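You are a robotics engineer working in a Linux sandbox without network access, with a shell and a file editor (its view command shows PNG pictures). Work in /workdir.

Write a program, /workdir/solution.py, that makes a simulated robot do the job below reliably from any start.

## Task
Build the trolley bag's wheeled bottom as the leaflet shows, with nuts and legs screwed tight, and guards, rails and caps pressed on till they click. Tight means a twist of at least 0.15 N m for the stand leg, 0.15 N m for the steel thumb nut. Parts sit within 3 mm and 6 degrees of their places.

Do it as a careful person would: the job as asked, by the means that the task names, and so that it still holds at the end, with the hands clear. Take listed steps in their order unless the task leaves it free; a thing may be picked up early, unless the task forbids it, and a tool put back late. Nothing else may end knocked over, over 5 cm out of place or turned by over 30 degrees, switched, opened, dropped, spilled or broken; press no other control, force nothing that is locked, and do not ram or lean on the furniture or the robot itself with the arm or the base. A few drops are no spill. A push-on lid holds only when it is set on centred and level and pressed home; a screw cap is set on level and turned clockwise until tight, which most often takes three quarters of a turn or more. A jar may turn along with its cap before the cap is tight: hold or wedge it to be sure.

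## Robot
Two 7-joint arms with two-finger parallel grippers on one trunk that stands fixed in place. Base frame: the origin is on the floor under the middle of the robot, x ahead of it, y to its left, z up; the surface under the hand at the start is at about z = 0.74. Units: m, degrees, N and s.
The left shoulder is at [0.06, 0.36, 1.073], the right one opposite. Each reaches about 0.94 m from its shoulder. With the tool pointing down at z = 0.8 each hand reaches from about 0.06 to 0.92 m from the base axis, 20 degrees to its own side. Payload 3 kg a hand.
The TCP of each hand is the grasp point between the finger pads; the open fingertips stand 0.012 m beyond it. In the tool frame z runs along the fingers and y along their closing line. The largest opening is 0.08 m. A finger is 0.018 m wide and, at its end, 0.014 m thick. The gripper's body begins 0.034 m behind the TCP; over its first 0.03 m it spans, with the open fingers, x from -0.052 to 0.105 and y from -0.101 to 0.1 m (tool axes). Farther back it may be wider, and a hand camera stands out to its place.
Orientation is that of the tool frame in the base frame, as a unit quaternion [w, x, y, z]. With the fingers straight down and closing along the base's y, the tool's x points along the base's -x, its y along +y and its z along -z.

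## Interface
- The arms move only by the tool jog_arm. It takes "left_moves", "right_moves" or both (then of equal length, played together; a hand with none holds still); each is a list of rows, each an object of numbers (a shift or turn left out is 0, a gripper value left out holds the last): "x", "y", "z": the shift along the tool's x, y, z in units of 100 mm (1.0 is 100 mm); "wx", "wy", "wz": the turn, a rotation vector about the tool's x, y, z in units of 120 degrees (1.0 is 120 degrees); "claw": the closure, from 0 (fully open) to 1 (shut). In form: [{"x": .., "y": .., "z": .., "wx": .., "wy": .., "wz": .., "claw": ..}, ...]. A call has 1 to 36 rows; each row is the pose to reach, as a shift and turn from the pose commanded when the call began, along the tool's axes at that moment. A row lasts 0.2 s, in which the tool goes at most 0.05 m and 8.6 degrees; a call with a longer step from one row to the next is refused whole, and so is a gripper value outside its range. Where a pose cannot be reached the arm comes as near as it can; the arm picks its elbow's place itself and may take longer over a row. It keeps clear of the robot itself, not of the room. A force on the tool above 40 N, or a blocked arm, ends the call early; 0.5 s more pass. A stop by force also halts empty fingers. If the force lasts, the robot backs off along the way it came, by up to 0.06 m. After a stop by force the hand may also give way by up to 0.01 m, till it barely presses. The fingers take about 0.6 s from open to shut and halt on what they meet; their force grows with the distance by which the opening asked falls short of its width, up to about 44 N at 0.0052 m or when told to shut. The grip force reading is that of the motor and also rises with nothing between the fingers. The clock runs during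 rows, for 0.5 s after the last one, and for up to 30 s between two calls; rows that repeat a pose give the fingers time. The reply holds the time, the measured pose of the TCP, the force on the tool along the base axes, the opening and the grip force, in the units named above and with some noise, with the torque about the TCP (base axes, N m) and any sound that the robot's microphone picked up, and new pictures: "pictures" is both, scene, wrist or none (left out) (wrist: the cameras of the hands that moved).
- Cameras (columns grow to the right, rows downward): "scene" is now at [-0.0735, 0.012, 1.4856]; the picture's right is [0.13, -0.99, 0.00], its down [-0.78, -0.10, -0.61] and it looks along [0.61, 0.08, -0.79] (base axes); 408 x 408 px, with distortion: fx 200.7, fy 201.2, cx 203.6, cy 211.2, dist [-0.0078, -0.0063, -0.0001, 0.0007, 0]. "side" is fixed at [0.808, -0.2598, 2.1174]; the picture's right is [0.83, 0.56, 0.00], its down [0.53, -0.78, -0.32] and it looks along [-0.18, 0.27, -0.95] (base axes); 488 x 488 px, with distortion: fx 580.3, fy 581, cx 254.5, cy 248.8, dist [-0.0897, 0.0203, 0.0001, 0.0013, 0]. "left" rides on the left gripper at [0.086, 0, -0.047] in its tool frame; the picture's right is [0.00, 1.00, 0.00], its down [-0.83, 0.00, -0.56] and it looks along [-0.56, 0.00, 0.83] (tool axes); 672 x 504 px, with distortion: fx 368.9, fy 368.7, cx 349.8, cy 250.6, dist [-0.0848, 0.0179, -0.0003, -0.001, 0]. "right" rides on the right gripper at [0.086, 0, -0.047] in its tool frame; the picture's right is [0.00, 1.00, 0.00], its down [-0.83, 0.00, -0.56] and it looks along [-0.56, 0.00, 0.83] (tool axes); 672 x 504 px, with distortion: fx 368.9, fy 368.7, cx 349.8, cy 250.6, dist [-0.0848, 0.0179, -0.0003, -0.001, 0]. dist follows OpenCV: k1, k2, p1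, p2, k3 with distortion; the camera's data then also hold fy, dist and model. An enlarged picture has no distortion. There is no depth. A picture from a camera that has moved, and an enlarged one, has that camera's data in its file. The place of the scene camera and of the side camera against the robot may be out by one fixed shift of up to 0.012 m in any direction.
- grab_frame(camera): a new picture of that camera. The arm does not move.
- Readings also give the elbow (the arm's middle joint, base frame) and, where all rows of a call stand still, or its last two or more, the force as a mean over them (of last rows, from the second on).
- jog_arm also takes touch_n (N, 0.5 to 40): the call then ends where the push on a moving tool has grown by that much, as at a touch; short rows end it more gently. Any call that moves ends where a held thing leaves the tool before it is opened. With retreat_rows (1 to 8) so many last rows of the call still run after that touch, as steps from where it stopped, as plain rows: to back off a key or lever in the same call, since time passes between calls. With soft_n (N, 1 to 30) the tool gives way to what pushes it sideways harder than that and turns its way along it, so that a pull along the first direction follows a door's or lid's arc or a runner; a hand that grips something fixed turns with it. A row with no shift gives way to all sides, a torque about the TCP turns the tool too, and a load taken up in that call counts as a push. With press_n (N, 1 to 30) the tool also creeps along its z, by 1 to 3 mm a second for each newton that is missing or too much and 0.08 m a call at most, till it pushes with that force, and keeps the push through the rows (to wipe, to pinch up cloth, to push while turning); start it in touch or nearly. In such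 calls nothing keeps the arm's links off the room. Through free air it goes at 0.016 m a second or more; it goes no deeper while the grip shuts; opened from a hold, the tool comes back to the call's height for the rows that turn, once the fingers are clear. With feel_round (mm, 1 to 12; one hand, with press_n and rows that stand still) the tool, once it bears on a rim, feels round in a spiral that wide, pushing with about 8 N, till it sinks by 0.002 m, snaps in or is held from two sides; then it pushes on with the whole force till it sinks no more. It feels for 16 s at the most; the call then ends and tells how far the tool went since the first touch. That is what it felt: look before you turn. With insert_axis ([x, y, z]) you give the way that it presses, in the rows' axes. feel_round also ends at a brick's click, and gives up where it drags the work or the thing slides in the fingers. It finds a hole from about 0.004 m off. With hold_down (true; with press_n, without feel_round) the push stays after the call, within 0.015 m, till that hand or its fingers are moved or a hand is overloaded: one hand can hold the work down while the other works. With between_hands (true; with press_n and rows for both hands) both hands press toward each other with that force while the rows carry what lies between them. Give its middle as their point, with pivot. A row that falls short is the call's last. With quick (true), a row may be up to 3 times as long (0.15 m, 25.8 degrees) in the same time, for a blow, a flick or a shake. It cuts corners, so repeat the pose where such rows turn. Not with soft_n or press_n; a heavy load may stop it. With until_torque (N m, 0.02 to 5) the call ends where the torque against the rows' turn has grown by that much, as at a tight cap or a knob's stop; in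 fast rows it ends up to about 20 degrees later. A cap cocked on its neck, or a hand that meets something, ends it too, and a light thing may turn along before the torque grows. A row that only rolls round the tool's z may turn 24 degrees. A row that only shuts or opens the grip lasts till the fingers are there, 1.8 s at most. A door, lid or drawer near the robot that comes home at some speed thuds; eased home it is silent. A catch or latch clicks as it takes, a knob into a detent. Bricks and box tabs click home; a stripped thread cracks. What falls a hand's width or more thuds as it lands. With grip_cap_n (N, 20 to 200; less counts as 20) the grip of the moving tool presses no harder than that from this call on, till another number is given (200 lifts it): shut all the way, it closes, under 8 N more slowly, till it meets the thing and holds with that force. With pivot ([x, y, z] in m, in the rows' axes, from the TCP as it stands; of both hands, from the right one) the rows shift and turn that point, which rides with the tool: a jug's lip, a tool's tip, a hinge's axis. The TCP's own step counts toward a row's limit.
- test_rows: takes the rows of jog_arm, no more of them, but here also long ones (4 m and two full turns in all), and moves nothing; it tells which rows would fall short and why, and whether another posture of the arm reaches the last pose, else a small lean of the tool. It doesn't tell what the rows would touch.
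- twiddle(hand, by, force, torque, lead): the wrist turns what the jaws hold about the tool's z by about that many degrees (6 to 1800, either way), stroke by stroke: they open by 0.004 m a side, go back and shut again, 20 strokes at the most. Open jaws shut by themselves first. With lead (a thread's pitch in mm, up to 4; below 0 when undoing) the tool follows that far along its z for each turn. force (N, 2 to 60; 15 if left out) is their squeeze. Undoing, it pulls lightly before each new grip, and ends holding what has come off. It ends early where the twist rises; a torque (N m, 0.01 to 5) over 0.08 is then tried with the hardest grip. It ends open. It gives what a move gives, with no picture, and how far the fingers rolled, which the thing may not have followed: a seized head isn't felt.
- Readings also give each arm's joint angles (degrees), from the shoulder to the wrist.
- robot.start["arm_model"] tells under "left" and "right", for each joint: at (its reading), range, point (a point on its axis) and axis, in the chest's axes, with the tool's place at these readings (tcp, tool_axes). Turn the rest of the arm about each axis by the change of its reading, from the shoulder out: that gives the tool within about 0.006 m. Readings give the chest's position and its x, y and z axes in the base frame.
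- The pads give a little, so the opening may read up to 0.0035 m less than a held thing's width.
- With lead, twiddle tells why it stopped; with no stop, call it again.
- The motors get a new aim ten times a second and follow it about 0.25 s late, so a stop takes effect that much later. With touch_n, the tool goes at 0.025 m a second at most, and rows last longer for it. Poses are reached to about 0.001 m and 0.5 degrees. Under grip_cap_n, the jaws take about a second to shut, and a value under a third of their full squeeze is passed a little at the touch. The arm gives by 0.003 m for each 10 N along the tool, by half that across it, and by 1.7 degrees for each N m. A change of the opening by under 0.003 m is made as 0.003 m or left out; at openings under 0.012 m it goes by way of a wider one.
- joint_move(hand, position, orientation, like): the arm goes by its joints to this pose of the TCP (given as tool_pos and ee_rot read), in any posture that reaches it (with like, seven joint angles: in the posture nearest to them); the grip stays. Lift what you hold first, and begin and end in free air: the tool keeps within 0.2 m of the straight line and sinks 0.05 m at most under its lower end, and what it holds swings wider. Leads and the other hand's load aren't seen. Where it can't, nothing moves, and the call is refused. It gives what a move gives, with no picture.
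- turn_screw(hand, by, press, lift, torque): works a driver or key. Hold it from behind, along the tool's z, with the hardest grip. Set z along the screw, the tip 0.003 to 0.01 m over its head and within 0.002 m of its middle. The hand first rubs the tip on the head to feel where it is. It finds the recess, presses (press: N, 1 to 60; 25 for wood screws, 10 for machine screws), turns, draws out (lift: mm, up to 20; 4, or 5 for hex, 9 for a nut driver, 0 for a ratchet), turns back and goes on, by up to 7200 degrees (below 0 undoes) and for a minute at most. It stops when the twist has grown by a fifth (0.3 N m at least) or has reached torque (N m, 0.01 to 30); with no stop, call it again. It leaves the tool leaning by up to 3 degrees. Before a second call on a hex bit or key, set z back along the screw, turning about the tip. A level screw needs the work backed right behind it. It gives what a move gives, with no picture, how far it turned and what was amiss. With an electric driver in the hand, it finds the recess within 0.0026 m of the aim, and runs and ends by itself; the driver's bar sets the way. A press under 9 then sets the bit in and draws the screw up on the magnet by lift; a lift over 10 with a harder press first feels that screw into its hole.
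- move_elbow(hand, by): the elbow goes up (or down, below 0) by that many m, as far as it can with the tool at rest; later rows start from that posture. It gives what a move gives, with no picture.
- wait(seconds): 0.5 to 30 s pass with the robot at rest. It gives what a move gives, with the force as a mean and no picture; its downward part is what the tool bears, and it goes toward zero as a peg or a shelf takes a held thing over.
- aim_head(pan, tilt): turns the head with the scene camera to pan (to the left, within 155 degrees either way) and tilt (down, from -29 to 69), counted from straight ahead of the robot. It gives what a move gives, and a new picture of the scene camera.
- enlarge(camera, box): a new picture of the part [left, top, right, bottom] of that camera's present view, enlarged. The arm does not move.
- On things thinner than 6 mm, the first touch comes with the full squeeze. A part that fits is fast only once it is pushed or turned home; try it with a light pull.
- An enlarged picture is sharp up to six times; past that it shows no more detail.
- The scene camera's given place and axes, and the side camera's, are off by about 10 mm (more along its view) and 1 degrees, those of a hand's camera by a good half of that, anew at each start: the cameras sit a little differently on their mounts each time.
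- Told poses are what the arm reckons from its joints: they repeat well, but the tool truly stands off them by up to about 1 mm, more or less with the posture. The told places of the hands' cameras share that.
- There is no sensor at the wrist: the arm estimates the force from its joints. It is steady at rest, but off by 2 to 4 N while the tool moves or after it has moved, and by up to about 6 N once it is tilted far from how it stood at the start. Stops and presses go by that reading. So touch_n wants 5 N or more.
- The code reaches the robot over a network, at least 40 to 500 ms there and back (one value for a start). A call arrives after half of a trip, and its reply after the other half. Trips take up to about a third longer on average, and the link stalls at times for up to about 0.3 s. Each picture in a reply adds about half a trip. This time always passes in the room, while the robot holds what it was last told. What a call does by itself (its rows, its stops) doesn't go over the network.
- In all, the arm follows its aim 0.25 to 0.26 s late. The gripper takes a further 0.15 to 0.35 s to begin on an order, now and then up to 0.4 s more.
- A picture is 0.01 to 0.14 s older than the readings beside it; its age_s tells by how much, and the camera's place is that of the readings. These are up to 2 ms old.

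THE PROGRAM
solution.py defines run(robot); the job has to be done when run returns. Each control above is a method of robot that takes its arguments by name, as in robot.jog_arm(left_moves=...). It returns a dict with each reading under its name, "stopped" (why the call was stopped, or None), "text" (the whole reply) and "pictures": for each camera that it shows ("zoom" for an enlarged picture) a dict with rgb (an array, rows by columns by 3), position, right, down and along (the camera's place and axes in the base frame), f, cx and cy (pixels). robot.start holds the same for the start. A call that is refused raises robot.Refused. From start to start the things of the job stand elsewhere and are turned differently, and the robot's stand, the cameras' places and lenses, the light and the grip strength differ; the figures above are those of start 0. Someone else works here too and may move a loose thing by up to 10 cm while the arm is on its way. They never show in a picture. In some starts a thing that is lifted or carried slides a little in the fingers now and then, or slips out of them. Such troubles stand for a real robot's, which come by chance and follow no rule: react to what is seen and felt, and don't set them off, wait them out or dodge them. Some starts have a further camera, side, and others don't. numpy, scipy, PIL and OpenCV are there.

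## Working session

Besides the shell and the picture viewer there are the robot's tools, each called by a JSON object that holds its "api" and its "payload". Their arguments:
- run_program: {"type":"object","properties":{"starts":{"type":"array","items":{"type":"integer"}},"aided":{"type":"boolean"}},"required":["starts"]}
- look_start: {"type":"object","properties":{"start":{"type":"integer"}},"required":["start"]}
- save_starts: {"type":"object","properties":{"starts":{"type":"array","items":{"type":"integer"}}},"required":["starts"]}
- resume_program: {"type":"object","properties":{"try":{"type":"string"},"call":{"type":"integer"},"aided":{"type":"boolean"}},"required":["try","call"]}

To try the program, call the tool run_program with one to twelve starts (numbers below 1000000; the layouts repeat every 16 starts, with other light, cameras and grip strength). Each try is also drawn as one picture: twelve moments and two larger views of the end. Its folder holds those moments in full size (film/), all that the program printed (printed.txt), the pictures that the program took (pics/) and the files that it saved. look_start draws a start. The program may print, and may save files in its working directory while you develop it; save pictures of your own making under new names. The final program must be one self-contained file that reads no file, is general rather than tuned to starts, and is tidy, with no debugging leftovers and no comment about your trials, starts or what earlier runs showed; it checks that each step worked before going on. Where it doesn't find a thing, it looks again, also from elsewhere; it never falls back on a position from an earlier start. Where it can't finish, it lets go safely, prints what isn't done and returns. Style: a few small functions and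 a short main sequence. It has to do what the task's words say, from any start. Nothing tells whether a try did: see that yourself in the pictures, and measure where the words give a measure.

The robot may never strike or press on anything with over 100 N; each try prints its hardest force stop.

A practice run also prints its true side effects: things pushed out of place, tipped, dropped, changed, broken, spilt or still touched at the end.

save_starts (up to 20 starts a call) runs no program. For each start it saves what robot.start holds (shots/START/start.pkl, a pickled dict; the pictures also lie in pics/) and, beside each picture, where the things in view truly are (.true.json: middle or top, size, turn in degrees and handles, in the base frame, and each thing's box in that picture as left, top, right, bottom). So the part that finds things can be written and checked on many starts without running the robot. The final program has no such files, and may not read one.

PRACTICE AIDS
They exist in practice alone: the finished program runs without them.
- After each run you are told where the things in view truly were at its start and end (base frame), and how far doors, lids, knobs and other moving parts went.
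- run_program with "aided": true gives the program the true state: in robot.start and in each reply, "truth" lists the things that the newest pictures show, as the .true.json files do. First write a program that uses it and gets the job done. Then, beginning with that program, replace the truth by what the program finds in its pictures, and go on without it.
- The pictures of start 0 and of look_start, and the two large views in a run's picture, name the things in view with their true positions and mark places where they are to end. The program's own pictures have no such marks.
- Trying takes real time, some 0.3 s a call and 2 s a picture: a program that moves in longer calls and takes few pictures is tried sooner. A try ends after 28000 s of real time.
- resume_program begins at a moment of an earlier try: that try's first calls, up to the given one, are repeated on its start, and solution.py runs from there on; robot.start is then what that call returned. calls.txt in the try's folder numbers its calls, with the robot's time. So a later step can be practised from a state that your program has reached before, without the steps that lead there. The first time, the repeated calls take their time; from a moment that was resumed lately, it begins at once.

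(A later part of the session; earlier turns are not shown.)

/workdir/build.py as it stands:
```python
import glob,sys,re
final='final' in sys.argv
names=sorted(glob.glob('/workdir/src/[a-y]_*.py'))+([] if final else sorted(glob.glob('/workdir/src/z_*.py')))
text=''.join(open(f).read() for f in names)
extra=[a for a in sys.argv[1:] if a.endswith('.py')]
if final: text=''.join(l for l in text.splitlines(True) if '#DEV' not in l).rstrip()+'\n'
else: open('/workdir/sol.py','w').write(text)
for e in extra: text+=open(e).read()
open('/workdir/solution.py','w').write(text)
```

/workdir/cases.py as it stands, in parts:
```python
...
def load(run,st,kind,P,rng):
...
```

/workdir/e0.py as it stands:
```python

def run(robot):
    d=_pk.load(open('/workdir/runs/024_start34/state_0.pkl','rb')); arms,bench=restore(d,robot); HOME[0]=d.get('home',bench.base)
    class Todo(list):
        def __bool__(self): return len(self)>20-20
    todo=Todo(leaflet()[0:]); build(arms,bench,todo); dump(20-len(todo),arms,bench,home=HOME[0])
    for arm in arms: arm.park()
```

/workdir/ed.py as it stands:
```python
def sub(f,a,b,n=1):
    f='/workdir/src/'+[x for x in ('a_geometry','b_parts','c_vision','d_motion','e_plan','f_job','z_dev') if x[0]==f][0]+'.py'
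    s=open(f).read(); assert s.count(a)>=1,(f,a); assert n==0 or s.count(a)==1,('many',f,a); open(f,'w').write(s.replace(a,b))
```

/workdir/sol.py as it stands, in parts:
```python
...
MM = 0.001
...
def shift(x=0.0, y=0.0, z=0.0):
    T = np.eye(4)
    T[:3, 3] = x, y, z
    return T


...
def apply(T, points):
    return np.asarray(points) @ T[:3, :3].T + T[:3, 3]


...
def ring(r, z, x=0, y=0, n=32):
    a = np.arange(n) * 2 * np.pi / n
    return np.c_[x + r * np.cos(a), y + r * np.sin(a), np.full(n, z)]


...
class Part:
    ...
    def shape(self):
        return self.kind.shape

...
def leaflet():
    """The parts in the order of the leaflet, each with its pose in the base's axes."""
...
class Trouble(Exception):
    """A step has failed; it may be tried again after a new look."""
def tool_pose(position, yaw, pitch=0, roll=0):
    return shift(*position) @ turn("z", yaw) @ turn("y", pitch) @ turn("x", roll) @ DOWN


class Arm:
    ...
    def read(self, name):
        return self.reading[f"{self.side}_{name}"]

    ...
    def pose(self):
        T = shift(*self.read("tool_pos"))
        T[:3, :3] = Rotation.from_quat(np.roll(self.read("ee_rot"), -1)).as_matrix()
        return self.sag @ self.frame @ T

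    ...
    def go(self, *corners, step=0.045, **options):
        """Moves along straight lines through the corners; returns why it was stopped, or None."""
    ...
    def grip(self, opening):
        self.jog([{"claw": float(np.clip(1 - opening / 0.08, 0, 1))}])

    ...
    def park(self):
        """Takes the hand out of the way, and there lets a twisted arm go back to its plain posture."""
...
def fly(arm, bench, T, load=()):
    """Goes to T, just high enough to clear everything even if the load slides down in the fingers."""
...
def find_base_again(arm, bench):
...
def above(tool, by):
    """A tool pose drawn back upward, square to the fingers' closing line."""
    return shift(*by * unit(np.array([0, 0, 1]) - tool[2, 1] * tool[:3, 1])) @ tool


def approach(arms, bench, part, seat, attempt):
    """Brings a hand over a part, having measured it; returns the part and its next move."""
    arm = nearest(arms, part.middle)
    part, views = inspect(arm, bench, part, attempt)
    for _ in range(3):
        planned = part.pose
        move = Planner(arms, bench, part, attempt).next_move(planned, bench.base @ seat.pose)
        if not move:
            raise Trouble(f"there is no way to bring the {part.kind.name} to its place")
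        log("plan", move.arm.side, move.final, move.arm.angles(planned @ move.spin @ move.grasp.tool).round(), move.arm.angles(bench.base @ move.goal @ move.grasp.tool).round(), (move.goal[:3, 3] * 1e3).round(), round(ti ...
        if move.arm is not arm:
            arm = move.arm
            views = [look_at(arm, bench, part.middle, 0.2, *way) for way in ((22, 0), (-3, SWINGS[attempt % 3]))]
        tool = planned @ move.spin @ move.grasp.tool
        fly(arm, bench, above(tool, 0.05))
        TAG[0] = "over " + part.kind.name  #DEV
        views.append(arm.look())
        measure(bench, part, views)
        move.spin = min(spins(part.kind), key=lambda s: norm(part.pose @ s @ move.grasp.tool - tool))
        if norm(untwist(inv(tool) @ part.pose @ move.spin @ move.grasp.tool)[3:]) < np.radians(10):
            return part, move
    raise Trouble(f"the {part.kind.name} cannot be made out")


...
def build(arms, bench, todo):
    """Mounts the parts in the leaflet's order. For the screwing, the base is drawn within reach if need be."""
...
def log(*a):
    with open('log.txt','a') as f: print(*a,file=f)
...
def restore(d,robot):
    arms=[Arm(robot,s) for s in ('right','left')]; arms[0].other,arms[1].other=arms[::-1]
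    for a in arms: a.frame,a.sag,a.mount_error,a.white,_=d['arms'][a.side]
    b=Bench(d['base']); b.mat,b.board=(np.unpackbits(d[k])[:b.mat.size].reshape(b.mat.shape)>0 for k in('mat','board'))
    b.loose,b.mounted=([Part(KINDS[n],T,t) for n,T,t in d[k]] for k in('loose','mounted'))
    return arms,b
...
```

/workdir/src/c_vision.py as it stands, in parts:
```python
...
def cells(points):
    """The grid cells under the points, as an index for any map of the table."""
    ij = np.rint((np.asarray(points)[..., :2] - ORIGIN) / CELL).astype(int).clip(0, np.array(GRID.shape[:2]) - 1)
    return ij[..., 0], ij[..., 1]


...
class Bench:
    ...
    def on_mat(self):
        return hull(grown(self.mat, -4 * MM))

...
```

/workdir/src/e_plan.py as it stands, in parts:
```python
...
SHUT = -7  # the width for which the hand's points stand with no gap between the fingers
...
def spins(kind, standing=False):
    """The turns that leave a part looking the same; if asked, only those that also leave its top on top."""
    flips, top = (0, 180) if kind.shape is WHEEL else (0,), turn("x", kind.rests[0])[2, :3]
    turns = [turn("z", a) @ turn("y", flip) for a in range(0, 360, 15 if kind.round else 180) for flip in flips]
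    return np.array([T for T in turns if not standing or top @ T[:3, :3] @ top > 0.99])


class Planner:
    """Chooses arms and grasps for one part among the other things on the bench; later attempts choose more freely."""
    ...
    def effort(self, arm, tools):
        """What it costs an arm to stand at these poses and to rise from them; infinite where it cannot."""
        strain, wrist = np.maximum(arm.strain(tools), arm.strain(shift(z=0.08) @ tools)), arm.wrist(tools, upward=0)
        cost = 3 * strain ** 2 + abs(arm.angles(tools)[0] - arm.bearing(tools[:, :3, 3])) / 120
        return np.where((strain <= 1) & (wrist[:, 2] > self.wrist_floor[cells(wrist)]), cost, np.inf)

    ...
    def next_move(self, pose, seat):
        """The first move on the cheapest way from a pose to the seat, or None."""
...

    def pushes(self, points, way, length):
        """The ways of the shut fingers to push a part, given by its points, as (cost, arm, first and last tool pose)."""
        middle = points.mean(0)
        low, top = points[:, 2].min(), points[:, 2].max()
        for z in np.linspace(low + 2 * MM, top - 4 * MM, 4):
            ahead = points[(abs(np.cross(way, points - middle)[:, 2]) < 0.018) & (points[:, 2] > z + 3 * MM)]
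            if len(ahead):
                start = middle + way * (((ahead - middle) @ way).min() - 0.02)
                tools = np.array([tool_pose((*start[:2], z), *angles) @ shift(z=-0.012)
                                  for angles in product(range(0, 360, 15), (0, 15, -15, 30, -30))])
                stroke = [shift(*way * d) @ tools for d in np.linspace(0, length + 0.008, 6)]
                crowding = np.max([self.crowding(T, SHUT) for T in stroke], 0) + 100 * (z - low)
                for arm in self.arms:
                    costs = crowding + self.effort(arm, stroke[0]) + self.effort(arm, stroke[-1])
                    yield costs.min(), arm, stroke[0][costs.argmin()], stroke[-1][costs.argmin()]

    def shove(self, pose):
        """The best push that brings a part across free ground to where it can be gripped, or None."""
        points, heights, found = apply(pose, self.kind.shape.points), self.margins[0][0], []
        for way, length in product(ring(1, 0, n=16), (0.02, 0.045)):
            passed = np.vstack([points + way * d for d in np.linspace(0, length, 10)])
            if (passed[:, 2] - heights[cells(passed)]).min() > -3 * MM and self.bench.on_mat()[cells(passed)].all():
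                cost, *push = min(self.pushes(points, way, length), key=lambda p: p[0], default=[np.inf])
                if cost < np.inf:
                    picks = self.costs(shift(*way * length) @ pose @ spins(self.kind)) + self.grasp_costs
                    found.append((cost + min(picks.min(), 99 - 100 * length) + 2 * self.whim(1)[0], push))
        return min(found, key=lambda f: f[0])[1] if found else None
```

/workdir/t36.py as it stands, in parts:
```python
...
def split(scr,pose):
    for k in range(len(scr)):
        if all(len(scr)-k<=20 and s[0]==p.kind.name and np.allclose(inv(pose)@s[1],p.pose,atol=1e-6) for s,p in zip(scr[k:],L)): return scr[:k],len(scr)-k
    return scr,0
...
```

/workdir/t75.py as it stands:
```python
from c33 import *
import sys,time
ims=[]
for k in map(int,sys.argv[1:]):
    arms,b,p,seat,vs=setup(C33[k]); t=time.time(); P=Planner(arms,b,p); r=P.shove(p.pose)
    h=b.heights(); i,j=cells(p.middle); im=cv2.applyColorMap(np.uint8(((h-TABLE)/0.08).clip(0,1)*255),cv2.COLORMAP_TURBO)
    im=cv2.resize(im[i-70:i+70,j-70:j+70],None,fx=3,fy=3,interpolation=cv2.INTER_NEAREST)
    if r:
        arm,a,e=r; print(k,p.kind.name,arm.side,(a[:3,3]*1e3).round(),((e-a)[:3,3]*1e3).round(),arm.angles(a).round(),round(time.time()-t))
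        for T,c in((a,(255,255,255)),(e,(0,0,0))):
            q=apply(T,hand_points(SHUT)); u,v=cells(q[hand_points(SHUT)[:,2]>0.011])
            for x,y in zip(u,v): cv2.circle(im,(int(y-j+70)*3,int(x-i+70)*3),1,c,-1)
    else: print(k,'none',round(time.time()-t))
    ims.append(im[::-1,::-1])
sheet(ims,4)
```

View /workdir/v/a.png

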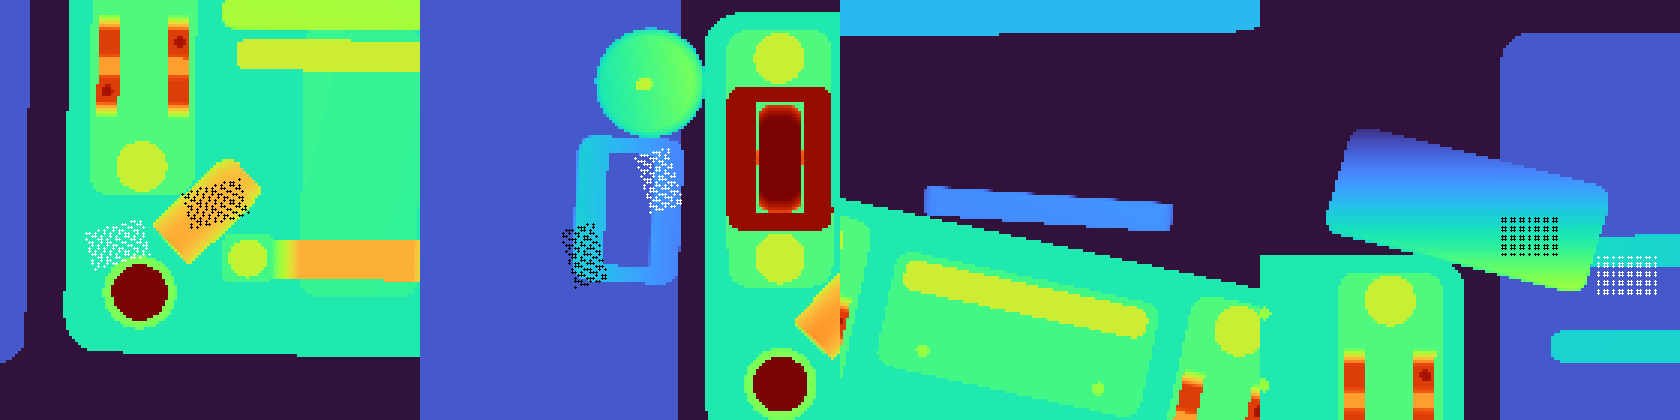

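```bash
cd /workdir; python3 - <<'E'
import re
s=open('src/e_plan.py').read()
i=s.index('    def pushes(self'); s=s[:i]+'''    def pushes(self, points, way, length):
        """The ways in which the shut fingers can push a part, given by its points, as (cost, arm, first pose, last pose)."""
        middle, low, across = points.mean(0), points[:, 2].min(), np.cross((0, 0, 1), way)
        hands = np.array([tool_pose((0, 0, 0), *angles) @ shift(z=-0.012)
                          for angles in product(range(0, 360, 15), (0, 20, -20))])
        for z, aside in product(np.linspace(low + 2 * MM, points[:, 2].max() - 4 * MM, 3), (0, 0.009, -0.009)):
            ahead = points[(abs((points - middle) @ across - aside) < 0.012) & (points[:, 2] > z + 3 * MM)]
            if len(ahead):
                x, y, _ = middle + across * aside + way * (((ahead - middle) @ way).min() - 0.02)
                stroke = [shift(*(x, y, z) + way * d) @ hands for d in np.linspace(0, length + 0.008, 5)]
                crowding = np.max([self.crowding(T, SHUT) for T in stroke], 0) + 100 * (z - low + abs(aside))
                for arm in self.arms:
                    costs = crowding + self.effort(arm, stroke[0]) + self.effort(arm, stroke[-1])
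                    yield costs.min(), arm, stroke[0][costs.argmin()], stroke[-1][costs.argmin()]

    def best_push(self, pose):
        """The push that is likeliest to bring a part across free ground to where it can be gripped, or None."""
        points, heights, mat, found = apply(pose, self.kind.shape.points), self.margins[0][0], self.bench.on_mat(), []
        for way, length in product(ring(1, 0, n=16), (0.02, 0.045)):
            passed = np.vstack([points + way * d for d in np.linspace(0, length, 10)])
            if (passed[:, 2] - heights[cells(passed)]).min() > -3 * MM and mat[cells(passed)].all():
                cost, *push = min(self.pushes(points, way, length), key=lambda p: p[0], default=[np.inf])
                if cost < np.inf:
                    picks = self.costs(shift(*way * length) @ pose @ spins(self.kind)) + self.grasp_costs
                    found.append((cost + min(picks.min(), 99 - 100 * length) + 3 * self.whim(()), push))
        return min(found, key=lambda f: f[0])[1] if found else None
'''
open('src/e_plan.py','w').write(s)
from ed import sub
sub('f','''def approach(arms, bench, part, seat, attempt):''','''def nudge(bench, part, push):
    """Pushes a part, with shut fingers, out of a place where it cannot be gripped."""
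    if push:
        arm, start, end = push
        log("nudge", arm.side, (start[:3, 3] * 1e3).round(), (end[:3, 3] * 1e3).round(), arm.angles(start).round())  #DEV
        fly(arm, bench, above(start, 0.06))
        arm.grip(0)
        arm.go(start, step=4 * MM, touch_n=9)
        if norm(arm.pose[:3, 3] - start[:3, 3]) < 4 * MM:
            arm.go(end, step=4 * MM, touch_n=12)
            part.pose = shift(*(arm.pose - start)[:3, 3]) @ part.pose
            bench.let_go[part.kind].append(part.middle[:2])
        arm.go(above(arm.pose, 0.05))


def approach(arms, bench, part, seat, attempt):''')
sub('f','''        move = Planner(arms, bench, part, attempt).next_move(planned, bench.base @ seat.pose)
        if not move:
            raise Trouble(f"there is no way to bring the {part.kind.name} to its place")
''','''        planner = Planner(arms, bench, part, attempt)
        move = planner.next_move(planned, bench.base @ seat.pose)
        if not move:
            nudge(bench, part, planner.best_push(planned))
            raise Trouble(f"the {part.kind.name} could not be gripped as it lay")
''')
E
sed -i 's/P.shove/P.best_push/' t75.py; python3 build.py; python3 t75.py 3 5 9 15; for c in "102 15" "102 19" "107 8"; do set -- $c; grep -n -m1 "no way" <(sed -n "/^STATE $2 /,\$p" runs/033_start$1/log.txt); done
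```

```text
3 leg left [639. 220. 803.] [ 20. -49.   0.] [-15.  20.   0.] 2
5 guard left [744. 295. 764.] [-20.  49.   0.] [-75. -20.   0.] 7
9 rail right [ 669. -187.  758.] [20. 49.  0.] [-15.  20.   0.] 6
15 kick plate right [ 799. -121.  770.] [ 0. 53.  0.] [ 15. -20.   0.] 7
9:TROUBLE there is no way to bring the leg to its place
9:TROUBLE there is no way to bring the guard to its place
9:TROUBLE there is no way to bring the rail to its place
```

View /workdir/v/a.png

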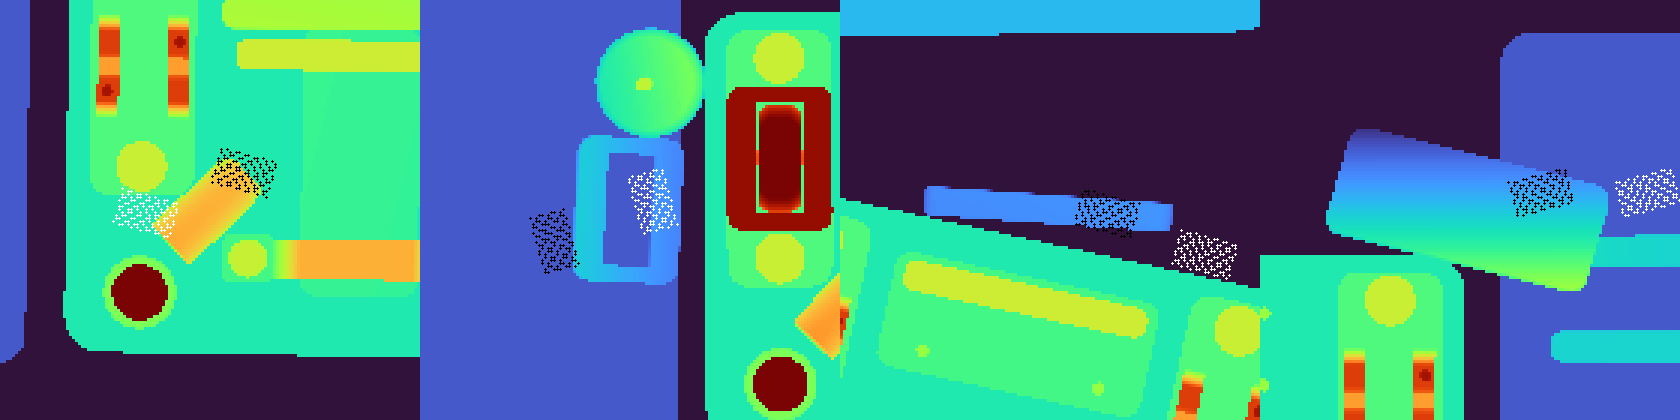

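```bash
cd /workdir; cat > rs2.py <<'E'
# rs2.py run:state ... -> one solution that picks its state by robot.start time; prints call numbers (at first 'no way')
import sys,pickle,os,re
T={}
for a in sys.argv[1:]:
    run,st,*pat=a.split(':'); pat=pat[0] if pat else 'no way'; L=open(f'runs/{run}/log.txt').read().split(f'STATE {st} ')[1].split('\n'); t=0
    for l in L:
        if l.startswith('   . '): t=float(l.split()[1])
        if pat in l: break
    calls=[l.split() for l in open(f'runs/{run}/calls.txt')]
    n=max(int(c[0]) for c in calls if float(c[1])<=t+0.051); T[t]=(run,int(st)); print(run,n)
open('e0.py','w').write(f'''
def run(robot):
    T={T}; run,st=T[min(T,key=lambda t:abs(t-robot.start['time_s']))]
    d=_pk.load(open(f'/workdir/runs/{{run}}/state_{{st}}.pkl','rb')); arms,bench=restore(d,robot); HOME[0]=d.get('home',bench.base)
    class Todo(list):
        def __bool__(self): return len(self)>19-st
    todo=Todo(leaflet()[st:]); arms[0].park(); arms[1].park(); find_base_again(arms[0],bench); build(arms,bench,todo)
    for arm in arms: arm.park()
''')
os.system('python3 build.py e0.py')
E
python3 rs2.py 034_start54:6 033_start102:15 033_start107:8 033_start102:19
```

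```text
034_start54 1116
033_start102 1849
033_start107 989
033_start102 2306
```

{"api": "resume_program", "payload": {"try": "034_start54", "call": 1116, "aided": true}}

```text
start 54: the program ran to its end; ended at 2552 s after 208 calls; force stops 0; side effects: none; picture: runs/036_start54/film.png
truly, at the start (base frame, m): wheel cradle middle [0.815, 0.508, 0.772], turned -90.0 degrees; trolley wheel middle [0.84, 0.332, 0.776], turned 2.0 degrees; red leg collar middle [0.567, 0.479, 0.752], turned 1.0 degrees; wheel cradle middle [0.885, 0.436, 0.772], turned -97.0 degrees; trolley wheel middle [0.75, 0.332, 0.776], turned 3.0 degrees; red leg collar middle [0.581, 0.583, 0.744], turned -133.0 degrees; kick plate middle [0.845, -0.135, 0.758], turned -90.0 degrees; teal grab handle middle [0.669, -0.135, 0.762], turned -90.0 degrees; steel thumb nut middle [0.85, -0.291, 0.752], turned -178.0 degrees; steel thumb nut middle [0.661, -0.318, 0.746], turned 97.0 degrees; steel thumb nut middle [0.572, -0.268, 0.754], turned 28.0 degrees; steel thumb nut middle [0.629, -0.255, 0.754], turned 90.0 degrees; red wheel guard middle [0.689, 0.531, 0.752], turned 22.0 degrees; red wheel guard middle [0.682, 0.42, 0.752], turned -90.0 degrees; stand leg middle [0.757, 0.427, 0.762], turned -72.0 degrees; stand leg middle [0.616, 0.342, 0.762], turned -55.0 degrees
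truly, at the end (base frame, m): wheel cradle middle [0.699, 0.007, 0.792], turned -91.0 degrees; trolley wheel middle [0.84, 0.332, 0.776], turned 9.0 degrees; red leg collar middle [0.567, 0.479, 0.752], turned 1.0 degrees; wheel cradle middle [0.702, 0.222, 0.792], turned -90.0 degrees; trolley wheel middle [0.75, 0.332, 0.776], turned 9.0 degrees; red leg collar middle [0.581, 0.583, 0.744], turned -133.0 degrees; kick plate middle [0.828, 0.006, 0.746], turned -117.0 degrees; teal grab handle middle [0.669, -0.135, 0.762], turned -90.0 degrees; steel thumb nut middle [0.749, 0.005, 0.779], turned 80.0 degrees; steel thumb nut middle [0.652, 0.222, 0.779], turned 119.0 degrees; steel thumb nut middle [0.752, 0.221, 0.779], turned 93.0 degrees; steel thumb nut middle [0.649, 0.006, 0.779], turned 86.0 degrees; red wheel guard middle [0.689, 0.531, 0.752], turned 22.0 degrees; red wheel guard middle [0.682, 0.42, 0.752], turned -90.0 degrees; stand leg middle [0.754, 0.426, 0.761], turned -153.0 degrees; stand leg middle [0.615, 0.341, 0.762], turned -126.0 degrees
Trying again: the kick plate is not where it was seen.
Trying again: the kick plate could not be gripped as it lay.
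Trying again: the kick plate could not be gripped as it lay.
Trying again: the kick plate could not be gripped as it lay.
Trying again: the kick plate could not be gripped as it lay.
Trying again: the kick plate could not be gripped as it lay.
```

{"api": "resume_program", "payload": {"try": "033_start107", "call": 989, "aided": true}}

```text
start 107: the program ran to its end; ended at 2765 s after 131 calls; force stops 0; side effects: none; picture: runs/037_start107/film.png
truly, at the start (base frame, m): wheel cradle middle [0.665, 0.308, 0.772], turned -90.0 degrees; trolley wheel middle [0.69, 0.132, 0.776], turned 3.0 degrees; red leg collar middle [0.41, 0.373, 0.744], turned -115.0 degrees; wheel cradle middle [0.665, 0.22, 0.772], turned -90.0 degrees; trolley wheel middle [0.6, 0.132, 0.776], turned 3.0 degrees; red leg collar middle [0.429, 0.232, 0.752], turned 138.0 degrees; kick plate middle [0.696, -0.334, 0.758], turned -90.0 degrees; teal grab handle middle [0.52, -0.335, 0.762], turned -90.0 degrees; steel thumb nut middle [0.478, -0.518, 0.746], turned -145.0 degrees; steel thumb nut middle [0.48, -0.403, 0.754], turned 87.0 degrees; steel thumb nut middle [0.551, -0.484, 0.754], turned -72.0 degrees; steel thumb nut middle [0.707, -0.433, 0.754], turned -128.0 degrees; red wheel guard middle [0.532, 0.308, 0.752], turned -90.0 degrees; red wheel guard middle [0.53, 0.241, 0.752], turned 95.0 degrees; stand leg middle [0.515, 0.132, 0.774], turned 90.0 degrees; stand leg middle [0.451, 0.315, 0.762], turned 110.0 degrees
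truly, at the end (base frame, m): wheel cradle middle [0.624, 0.019, 0.792], turned -102.0 degrees; trolley wheel middle [0.69, 0.132, 0.776], turned 9.0 degrees; red leg collar middle [0.41, 0.373, 0.744], turned -115.0 degrees; wheel cradle middle [0.58, -0.193, 0.792], turned -102.0 degrees; trolley wheel middle [0.6, 0.132, 0.776], turned 9.0 degrees; red leg collar middle [0.429, 0.232, 0.752], turned 138.0 degrees; kick plate middle [0.626, -0.092, 0.77], turned -102.0 degrees; teal grab handle middle [0.52, -0.335, 0.762], turned -90.0 degrees; steel thumb nut middle [0.576, 0.03, 0.779], turned -75.0 degrees; steel thumb nut middle [0.494, -0.239, 0.752], turned 145.0 degrees; steel thumb nut middle [0.674, 0.009, 0.779], turned -55.0 degrees; steel thumb nut middle [0.628, -0.203, 0.779], turned -73.0 degrees; red wheel guard middle [0.532, 0.308, 0.752], turned -90.0 degrees; red wheel guard middle [0.53, 0.241, 0.752], turned 95.0 degrees; stand leg middle [0.515, 0.132, 0.774], turned 90.0 degrees; stand leg middle [0.453, 0.316, 0.761], turned 29.0 degrees
Trying again: the rail could not be gripped as it lay.
Trying again: the rail is not where it was seen.
```

{"api": "resume_program", "payload": {"try": "033_start102", "call": 1849, "aided": true}}

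```text
start 102: the program ran to its end; ended at 4546 s after 468 calls; force stops 1, the hardest at 40 N; side effects: none; picture: runs/038_start102/film.png
truly, at the start (base frame, m): wheel cradle middle [0.815, 0.508, 0.772], turned -90.0 degrees; trolley wheel middle [0.84, 0.332, 0.776], turned 2.0 degrees; red leg collar middle [0.567, 0.479, 0.752], turned 1.0 degrees; wheel cradle middle [0.885, 0.436, 0.772], turned -97.0 degrees; trolley wheel middle [0.75, 0.332, 0.776], turned 3.0 degrees; red leg collar middle [0.581, 0.583, 0.744], turned -133.0 degrees; kick plate middle [0.845, -0.135, 0.758], turned -90.0 degrees; teal grab handle middle [0.669, -0.135, 0.762], turned -90.0 degrees; steel thumb nut middle [0.85, -0.291, 0.752], turned -178.0 degrees; steel thumb nut middle [0.661, -0.318, 0.746], turned 97.0 degrees; steel thumb nut middle [0.572, -0.268, 0.754], turned 28.0 degrees; steel thumb nut middle [0.629, -0.255, 0.754], turned 90.0 degrees; red wheel guard middle [0.689, 0.531, 0.752], turned 22.0 degrees; red wheel guard middle [0.682, 0.42, 0.752], turned -90.0 degrees; stand leg middle [0.757, 0.427, 0.762], turned -72.0 degrees; stand leg middle [0.616, 0.342, 0.762], turned -55.0 degrees
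truly, at the end (base frame, m): wheel cradle middle [0.706, 0.221, 0.792], turned -91.0 degrees; trolley wheel middle [0.802, 0.293, 0.762], turned -13.0 degrees; red leg collar middle [0.594, 0.223, 0.772], turned -31.0 degrees; wheel cradle middle [0.703, 0.006, 0.792], turned -91.0 degrees; trolley wheel middle [0.75, 0.332, 0.776], turned 180.0 degrees; red leg collar middle [0.59, 0.008, 0.772], turned 148.0 degrees; kick plate middle [0.66, 0.107, 0.77], turned 176.0 degrees; teal grab handle middle [0.61, 0.115, 0.782], turned -91.0 degrees; steel thumb nut middle [0.654, 0.007, 0.779], turned 93.0 degrees; steel thumb nut middle [0.657, 0.223, 0.779], turned 133.0 degrees; steel thumb nut middle [0.757, 0.221, 0.779], turned 77.0 degrees; steel thumb nut middle [0.753, 0.005, 0.779], turned -85.0 degrees; red wheel guard middle [0.689, 0.531, 0.752], turned 22.0 degrees; red wheel guard middle [0.682, 0.42, 0.752], turned -90.0 degrees; stand leg middle [0.591, 0.008, 0.803], turned -105.0 degrees; stand leg middle [0.594, 0.224, 0.803], turned -102.0 degrees
Trying again: the leg could not be gripped as it lay.
Trying again: the leg does not stay upright.
```

```bash
cd /workdir; for r in 036_start54 037_start107 038_start102; do echo $r; grep -E "^(nudge|plan|measure|TROUBLE|cost inf|gap|pressed)|passed its limit" runs/$r/log.txt | cut -c1-130 | awk '!/^gap/ || !s[$2]++' | head -60; done | grep -v "^cost" | cut -c1-120 | head -120
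```

```text
036_start54
measure kick plate [ 845.7 -129.9  756.9] 5.0 0.14 [0.14, 0.25]
TROUBLE the kick plate is not where it was seen
gap kick plate [ 0.1  0.2 -0.7] [ 0.  -0.1  0.1] [  0.04 750.9 ]
measure kick plate [793.9 -31.  758.6] 23.5 0.8 [0.89, 0.8]
nudge right [ 799. -121.  769.] [799. -68. 769.] [ 15. -20.   0.]
TROUBLE the kick plate could not be gripped as it lay
measure kick plate [803.   -8.2 746.3] 3.9 0.79 [0.79, 0.92]
nudge right [811.  -5. 757.] [836. -16. 757.] [ 30. -20.   0.]
TROUBLE the kick plate could not be gripped as it lay
measure kick plate [805.1  -7.3 746.1] 3.8 0.78 [0.78, 0.87]
nudge right [750. -75. 761.] [770. -55. 761.] [-45.  -0.   0.]
TROUBLE the kick plate could not be gripped as it lay
measure kick plate [824.3   7.9 745.8] 3.6 0.8 [0.87, 0.8]
nudge right [821.  -7. 756.] [841. -27. 756.] [195.  20.   0.]
TROUBLE the kick plate could not be gripped as it lay
measure kick plate [825.4   8.2 745.8] 3.6 0.82 [0.85, 0.82]
nudge right [822.  -7. 756.] [842. -27. 756.] [ 30. -20.   0.]
TROUBLE the kick plate could not be gripped as it lay
037_start107
measure rail [ 687.7 -107.5  747.5] 91.7 0.67 [0.67, 0.85]
nudge right [ 671. -184.  763.] [ 691. -135.  763.] [-15.  20.   0.]
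TROUBLE the rail could not be gripped as it lay
gap rail [-0.1 -0.1 -2.8] [-0.   0.1  0.2] [  0.04 889.18]
measure rail [690.1 -65.2 746. ] 5.1 0.22 [0.58, 0.22]
TROUBLE the rail is not where it was seen
measure rail [703.3 -60.4 747.5] 91.6 0.7 [0.7, 0.83]
plan right False [86.  0. -2.] [243.  -0.  90.] [-148.   50.  -28.] 0 15 0 True
measure rail [703.5 -60.6 747.1] 91.3 0.58 [0.7, 0.82, 0.58]
measure rail [430.4  -0.7 744.6] 0.0 0.69 [0.79, 0.69]
plan right True [63. -0.  0.] [78. -0.  0.] [44.  0.  4.] 0 1.2000000000000002 0 False
measure rail [430.7   0.5 746.4] 0.0 0.49 [0.52, 0.75, 0.49]
pressed 15 False [607.6 -88.4 788.7]
pressed 22 True [607.2 -88.6 787.7]
038_start102
measure leg [636.7 188.9 781. ] 91.7 0.78 [0.78, 0.79]
nudge left [639. 219. 803.] [659. 171. 803.] [-15.  20.   0.]
TROUBLE the leg could not be gripped as it lay
gap leg [ 0.2 -0.1  4.4] [-0.  0.  0.] [  0.16 494.46]
measure leg [668.4 182.4 781.4] 91.9 0.72 [0.82, 0.72]
plan left False [-14.   2.  15.] [-196.   -0.   -0.] [19. 43. 14.] 90 2.4 0 False
measure leg [668.3 182.3 781.1] 91.9 0.67 [0.81, 0.72, 0.67]
measure leg [663.3 164.3 780.5] 93.9 0.78 [0.78, 0.82]
plan left False [-16.  -4.  -0.] [-16.  -0.   0.] [19. 43. 14.] 90 1.2000000000000002 0 False
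measure leg [663.  163.9 781.3] 93.1 0.7 [0.79, 0.76, 0.7]
measure leg [663.1 164.3 780.9] 93.6 0.78 [0.78, 0.81]
plan left False [-16.  -4.   0.] [-16.  -0.   0.] [19. 43. 14.] 90 1.2000000000000002 0 False
measure leg [663.1 164.3 781. ] 93.3 0.66 [0.78, 0.78, 0.66]
measure leg [663.6 164.3 781. ] 93.5 0.79 [0.79, 0.81]
plan left False [-16.  -4.   0.] [-16.  -0.   0.] [19. 43. 14.] 90 1.2000000000000002 0 False
measure leg [663.4 164.1 781.2] 93.4 0.7 [0.81, 0.76, 0.7]
measure leg [663.7 164.5 781.6] 93.5 0.81 [0.81, 0.82]
plan left False [-16.  -3.   0.] [-16.  -0.   0.] [19. 43. 14.] 90 1.2000000000000002 0 False
measure leg [663.7 164.6 781.3] 93.3 0.7 [0.83, 0.79, 0.7]
measure leg [663.9 164.8 780.4] 93.7 0.79 [0.79, 0.82]
plan left False [-16.  -4.   0.] [-16.  -0.   0.] [19. 43. 14.] 90 1.2000000000000002 0 False
measure leg [663.7 164.5 781.4] 93.2 0.7 [0.8, 0.75, 0.7]
measure leg [664.5 165.  780.5] 93.8 0.79 [0.79, 0.82]
plan left False [-16.  -4.   0.] [-16.  -0.   0.] [19. 43. 14.] 90 1.2000000000000002 0 False
measure leg [664.2 164.7 781.3] 93.0 0.7 [0.8, 0.77, 0.7]
measure leg [664.5 163.6 780.8] 94.0 0.81 [0.82, 0.81]
plan left False [-16.  -4.   0.] [-16.  -0.   0.] [19. 43. 14.] 90 1.2000000000000002 0 False
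measure leg [664.1 163.3 781.3] 93.9 0.73 [0.83, 0.79, 0.73]
measure leg [665.6 164.9 780.8] 94.2 0.8 [0.83, 0.8]
plan left False [-16.  -4.  -0.] [-16.  -0.   0.] [19. 43. 14.] 90 2.4 0 False
measure leg [665.4 164.7 781.2] 93.9 0.76 [0.84, 0.77, 0.76]
TROUBLE the leg does not stay upright
measure leg [663.9 165.  780.7] 93.7 0.65 [0.83, 0.65]
plan left False [-16.  -4.  -0.] [-91.  -0.   0.] [-100.  284.   -6.] 90 1.2000000000000002 0 False
measure leg [663.8 164.9 781. ] 93.7 0.64 [0.82, 0.64, 0.74]
measure leg [571.  428.5 760.5] 93.4 0.81 [0.83, 0.81]
plan left False [-91. -33.   0.] [-90.  60.   0.] [-6. 50.  0.] 0 1.2000000000000002 0 False
measure leg [570.4 428.7 761. ] 92.7 0.7 [0.83, 0.76, 0.7]
measure leg [663.9 164.7 793.3] 0.0 0.75 [0.75, 0.75]
plan left True [-19.  -0.   0.] [29. -0.  0.] [ -76. -108.    9.] 0 0 150 False
measure leg [663.7 164.8 793.6] 0.0 0.67 [0.67, 0.73, 0.67]
```

```bash
cd /workdir && wc -l src/*.py && cat src/e_plan.py
```

```text
   184 src/a_geometry.py
   174 src/b_parts.py
   627 src/c_vision.py
   188 src/d_motion.py
   190 src/e_plan.py
   608 src/f_job.py
    50 src/z_dev.py
  2021 total


# ---------------------------------------------------------------- planning

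STOP_COST, RELAY_COST, SNAG_COST = 10, 20, 30
SHUT = -7  # the width for which the hand's points stand with no gap between the fingers
EDGE_SPOTS = [(x, k * (145 - d)) for k in (1, -1) for d in (15, 19) for x in (-42, -50)]
EDGE_SPOTS += [(d - 105, y) for d in (15, 19) for y in (-70, 0, 70)]
SPOTS = EDGE_SPOTS + [(x, y) for x in (-6, 60) for y in (0, 50, -50)] + [(-148, y) for y in (0, 50, -50, 100, -100)]
SPOTS += [(-100, y) for y in (225, -225, 310, -310)]


@dataclass(eq=False)
class Grasp:
    tool: np.ndarray  # the tool's pose in the part's axes
    width: float
    cost: float
    rough: bool


@dataclass(eq=False)
class Move:
    """An arm takes a part and puts it at a goal, given in the base's axes; that is its seat if the move is final."""
    arm: Arm
    grasp: Grasp
    spin: np.ndarray  # the turn of the part onto itself that brings it under the grasp
    goal: np.ndarray
    final: bool
    stroke: float = 0  # how far the hand can turn the part on its seat
    relay: Grasp = None  # the grasp with which the other hand takes the part over on the way


def variants(kind, hold):
    """The grasps of one hold. A leaning finger grips with its lower corner, and at the upper end of the part."""
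    upright, middle, z = turn("x", -kind.rests[0]), kind.shape.middle[2] / MM, hold.height
    leans = range(-min(hold.lean, 170), hold.lean + 1, 10)
    rolls = (0, 3, -3) if hold.lean < 90 and not kind.round else (0,)
    for lean, roll, x, side in product(leans, rolls, {hold.aside, -hold.aside}, {hold.side, -hold.side % 360}):
        height = middle + (z - middle) * np.clip(2 * np.cos(np.radians(lean)), -1, 1)
        corner = 5 * np.sin(np.radians(2 * lean)) * (height < 10)
        contact = upright @ turn("z", hold.yaw) @ shift(x * MM, 0, height * MM)
        tool = contact @ turn("x", side) @ turn("y", lean) @ turn("x", roll) @ DOWN
        depths = [(k * hold.over, 3 - 3 * k) for k in (1, 0.6, 0.2)] + [(3.3 - z, 7)] * (3.3 < z < 7 and lean % 180 == 0)
        for depth, cost in depths:
            reach = shift(corner * MM, 0, (depth + hold.width / 2 * abs(np.radians(roll)) - 12) * MM)
            yield Grasp(tool @ reach, hold.width, hold.cost + cost + abs(roll), hold.rough)


@lru_cache(maxsize=None)
def grasps(kind):
    return [grasp for hold in kind.holds for grasp in variants(kind, hold)]


@lru_cache(maxsize=None)
def relays(kind):
    """The cost of passing a part from each grasp to each other; the hands stand crosswise, one beside the other."""
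    x, axes = np.array([g.tool[0, 3] for g in grasps(kind)]), np.array([g.tool[:3, 2] for g in grasps(kind)])
    square = abs(axes[:, 0]) < 0.01
    crosswise = np.outer(square, square) & (abs(axes @ axes.T) < 0.01) & (abs(x[:, None] - x) > 0.07)
    return np.where(crosswise, RELAY_COST + np.array([g.cost for g in grasps(kind)]), np.inf)


def spins(kind, standing=False):
    """The turns that leave a part looking the same; if asked, only those that also leave its top on top."""
    flips, top = (0, 180) if kind.shape is WHEEL else (0,), turn("x", kind.rests[0])[2, :3]
    turns = [turn("z", a) @ turn("y", flip) for a in range(0, 360, 15 if kind.round else 180) for flip in flips]
    return np.array([T for T in turns if not standing or top @ T[:3, :3] @ top > 0.99])


class Planner:
    """Chooses arms and grasps for one part among the other things on the bench; later attempts choose more freely."""

    def __init__(self, arms, bench, part, attempt=0):
        self.arms, self.bench, self.kind = arms, bench, part.kind
        self.grasps, self.spins = grasps(part.kind), spins(part.kind, standing=True)
        self.grasp_costs = np.array([g.cost for g in self.grasps])
        self.whim = lambda shape, rng=np.random.default_rng(attempt): min(attempt, 4) * rng.random(shape)
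        heights = bench.heights(without=part).astype(np.float32)
        self.margins = [(cv2.erode(heights, disc(CELL)) - 1.5 * MM, 25)]
        self.margins += [(cv2.dilate(heights, disc(m * CELL)), cost) for m, cost in ((0, 5), (1, 1.5), (3, 0))]
        self.wrist_floor = cv2.dilate(heights, np.ones((61, 61))) + 0.07

    def crowding(self, tools, width):
        """What it costs that the hand comes near things at these poses; infinite where it touches them."""
        costs, i = np.full(len(tools), np.inf), np.arange(len(tools))
        tools = tools.astype(np.float32)
        points = hand_points(width) @ tools[:, :3, :3].transpose(0, 2, 1) + tools[:, None, :3, 3]
        for heights, cost in self.margins:
            i = i[(points[i, :, 2] - heights[cells(points[i])]).min(1) > 0.6 * MM]
            costs[i] = cost
        for snag in (T for arm in self.arms for T in arm.snags):
            near = inv(snag) @ tools
            costs += SNAG_COST * ((norm(near[:, :3, 3], axis=1) < 0.012) & (abs(near[:, 1, 1] * near[:, 2, 2]) > 0.975))
        return costs

    def effort(self, arm, tools):
        """What it costs an arm to stand at these poses and to rise from them; infinite where it cannot."""
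        strain, wrist = np.maximum(arm.strain(tools), arm.strain(shift(z=0.08) @ tools)), arm.wrist(tools, upward=0)
        cost = 3 * strain ** 2 + abs(arm.angles(tools)[0] - arm.bearing(tools[:, :3, 3])) / 120
        return np.where((strain <= 1) & (wrist[:, 2] > self.wrist_floor[cells(wrist)]), cost, np.inf)

    def costs(self, poses, lean_cost=lambda lean: lean / 15, steepest=64):
        """The cost of holding the part at each pose with each arm and each grasp."""
        costs = np.full((len(poses), len(self.arms), len(self.grasps)), np.inf)
        for g, grasp in enumerate(self.grasps):
            tools = poses @ grasp.tool
            lean = angle(tools[:, :3, 2], (0, 0, -1))
            i = np.flatnonzero((lean < steepest) & (abs(tools[:, 2, 1]) < 0.62))
            costs[i, :, g] = np.transpose([self.effort(arm, tools[i]) + lean_cost(lean[i]) for arm in self.arms])
            i = i[costs[i, :, g].min(1) < np.inf]
            costs[i, :, g] += self.crowding(tools[i], grasp.width)[:, None]
        return costs + self.whim(costs.shape)

    def mountings(self, seat):
        """The costs at the seat by (stroke, spin, arm, grasp), and those strokes."""
        poses = shift(z=self.kind.drop * MM) @ seat @ self.spins
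        if self.kind.finish != "screw":
            return self.costs(poses, lambda lean: lean / 6, 41)[None], [0]
        costs, steps = self.costs(poses, lambda lean: lean ** 2 / 14, 21), np.arange(3, 11)
        return np.array([np.max([np.roll(costs, k, 0) for k in range(n + 1)], 0) + 12 / n for n in steps]), 15 * steps

    def stands(self):
        """The ways to lay the part on a free and flat spot, each as the list of poses that look the same."""
        shape, ground, found = self.kind.shape, self.bench.ground(), []
        firm = grown(self.bench.on_mat(), -12 * MM)
        lowest, highest = cv2.erode(ground * firm, disc(3 * CELL)), self.margins[-1][0]
        for spot, roll in product(SPOTS, self.kind.rests + (180,) * (shape is NUT)):
            x, y, _ = apply(self.bench.base, np.array([*spot, 0]) * MM)
            z = ground[cells((x, y))]
            for yaw in range(0, 360 if roll % 180 else 1 if self.kind.round else 180, 15):
                poses = resting(shape, roll, heading(self.bench.base) + yaw, x, y, z) @ self.spins
                under = cells(apply(poses[0], shape.points))
                if highest[under].max() - lowest[under].min() < MM:
                    found.append(poses[abs(poses[:, 2, 1]) < 0.01] if len(poses) > 2 else poses)
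        return found

    def next_move(self, pose, seat):
        """The first move on the cheapest way from a pose to the seat, or None."""
        picks, (mountings, strokes) = self.costs(pose @ spins(self.kind)), self.mountings(seat)
        start, finish = picks.min(0) + self.grasp_costs, mountings.min((0, 1)) + 2 * self.grasp_costs
        onward = finish = np.where([g.rough for g in self.grasps], np.inf, finish)
        stands = self.stands() if (start + finish).min() > start.min() + finish.min() + STOP_COST else []
        if stands:
            poses, ends, drop = np.concatenate(stands), np.cumsum([len(s) for s in stands])[:-1], self.kind.drop
            places = {z: np.split(self.costs(shift(z=z * MM) @ poses), ends) for z in {drop, 0}}
            setting, taking = (np.array([p.min(0) for p in places[z]]) for z in (drop, 0))
            for _ in range(4):
                stops = setting + STOP_COST + (taking + self.grasp_costs + onward).min((1, 2), keepdims=True)
                passings = relays(self.kind) + stops.min(0)[::-1, None]
                onward = np.min([finish, stops.min(0), passings.min(2)], 0)
        a, g = np.unravel_index((start + onward).argmin(), start.shape)
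        log("cost", round((start + onward)[a, g], 1), "direct", round((start + finish).min(), 1), "start", round(start.min(), 1), "finish", round(finish.min(), 1), len(stands))  #DEV
        if start[a, g] + onward[a, g] == np.inf:
            return None
        pick = self.arms[a], self.grasps[g], spins(self.kind)[picks[:, a, g].argmin()]
        if onward[a, g] < finish[a, g]:
            passed = onward[a, g] < stops[:, a, g].min()
            a, g = (1 - a, passings[a, g].argmin()) if passed else (a, g)
            n = stops[:, a, g].argmin()
            goal = inv(self.bench.base) @ stands[n][places[drop][n][:, a, g].argmin()]
            return Move(*pick, goal, False, relay=self.grasps[g] if passed else None)
        k, s = np.unravel_index(mountings[..., a, g].argmin(), mountings.shape[:2])
        return Move(*pick, inv(self.bench.base) @ seat @ self.spins[s], True, strokes[k])

    def pushes(self, points, way, length):
        """The ways in which the shut fingers can push a part, given by its points, as (cost, arm, first pose, last pose)."""
        middle, low, across = points.mean(0), points[:, 2].min(), np.cross((0, 0, 1), way)
        hands = np.array([tool_pose((0, 0, 0), *angles) @ shift(z=-0.012)
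                          for angles in product(range(0, 360, 15), (0, 20, -20))])
        for z, aside in product(np.linspace(low + 2 * MM, points[:, 2].max() - 4 * MM, 3), (0, 0.009, -0.009)):
            ahead = points[(abs((points - middle) @ across - aside) < 0.012) & (points[:, 2] > z + 3 * MM)]
            if len(ahead):
                x, y, _ = middle + across * aside + way * (((ahead - middle) @ way).min() - 0.02)
                stroke = [shift(*(x, y, z) + way * d) @ hands for d in np.linspace(0, length + 0.008, 5)]
                crowding = np.max([self.crowding(T, SHUT) for T in stroke], 0) + 100 * (z - low + abs(aside))
                for arm in self.arms:
                    costs = crowding + self.effort(arm, stroke[0]) + self.effort(arm, stroke[-1])
                    yield costs.min(), arm, stroke[0][costs.argmin()], stroke[-1][costs.argmin()]

    def best_push(self, pose):
        """The push that is likeliest to bring a part across free ground to where it can be gripped, or None."""
        points, heights, mat, found = apply(pose, self.kind.shape.points), self.margins[0][0], self.bench.on_mat(), []
        for way, length in product(ring(1, 0, n=16), (0.02, 0.045)):
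            passed = np.vstack([points + way * d for d in np.linspace(0, length, 10)])
            if (passed[:, 2] - heights[cells(passed)]).min() > -3 * MM and mat[cells(passed)].all():
                cost, *push = min(self.pushes(points, way, length), key=lambda p: p[0], default=[np.inf])
                if cost < np.inf:
                    picks = self.costs(shift(*way * length) @ pose @ spins(self.kind)) + self.grasp_costs
                    found.append((cost + min(picks.min(), 99 - 100 * length) + 3 * self.whim(()), push))
        return min(found, key=lambda f: f[0])[1] if found else None
```

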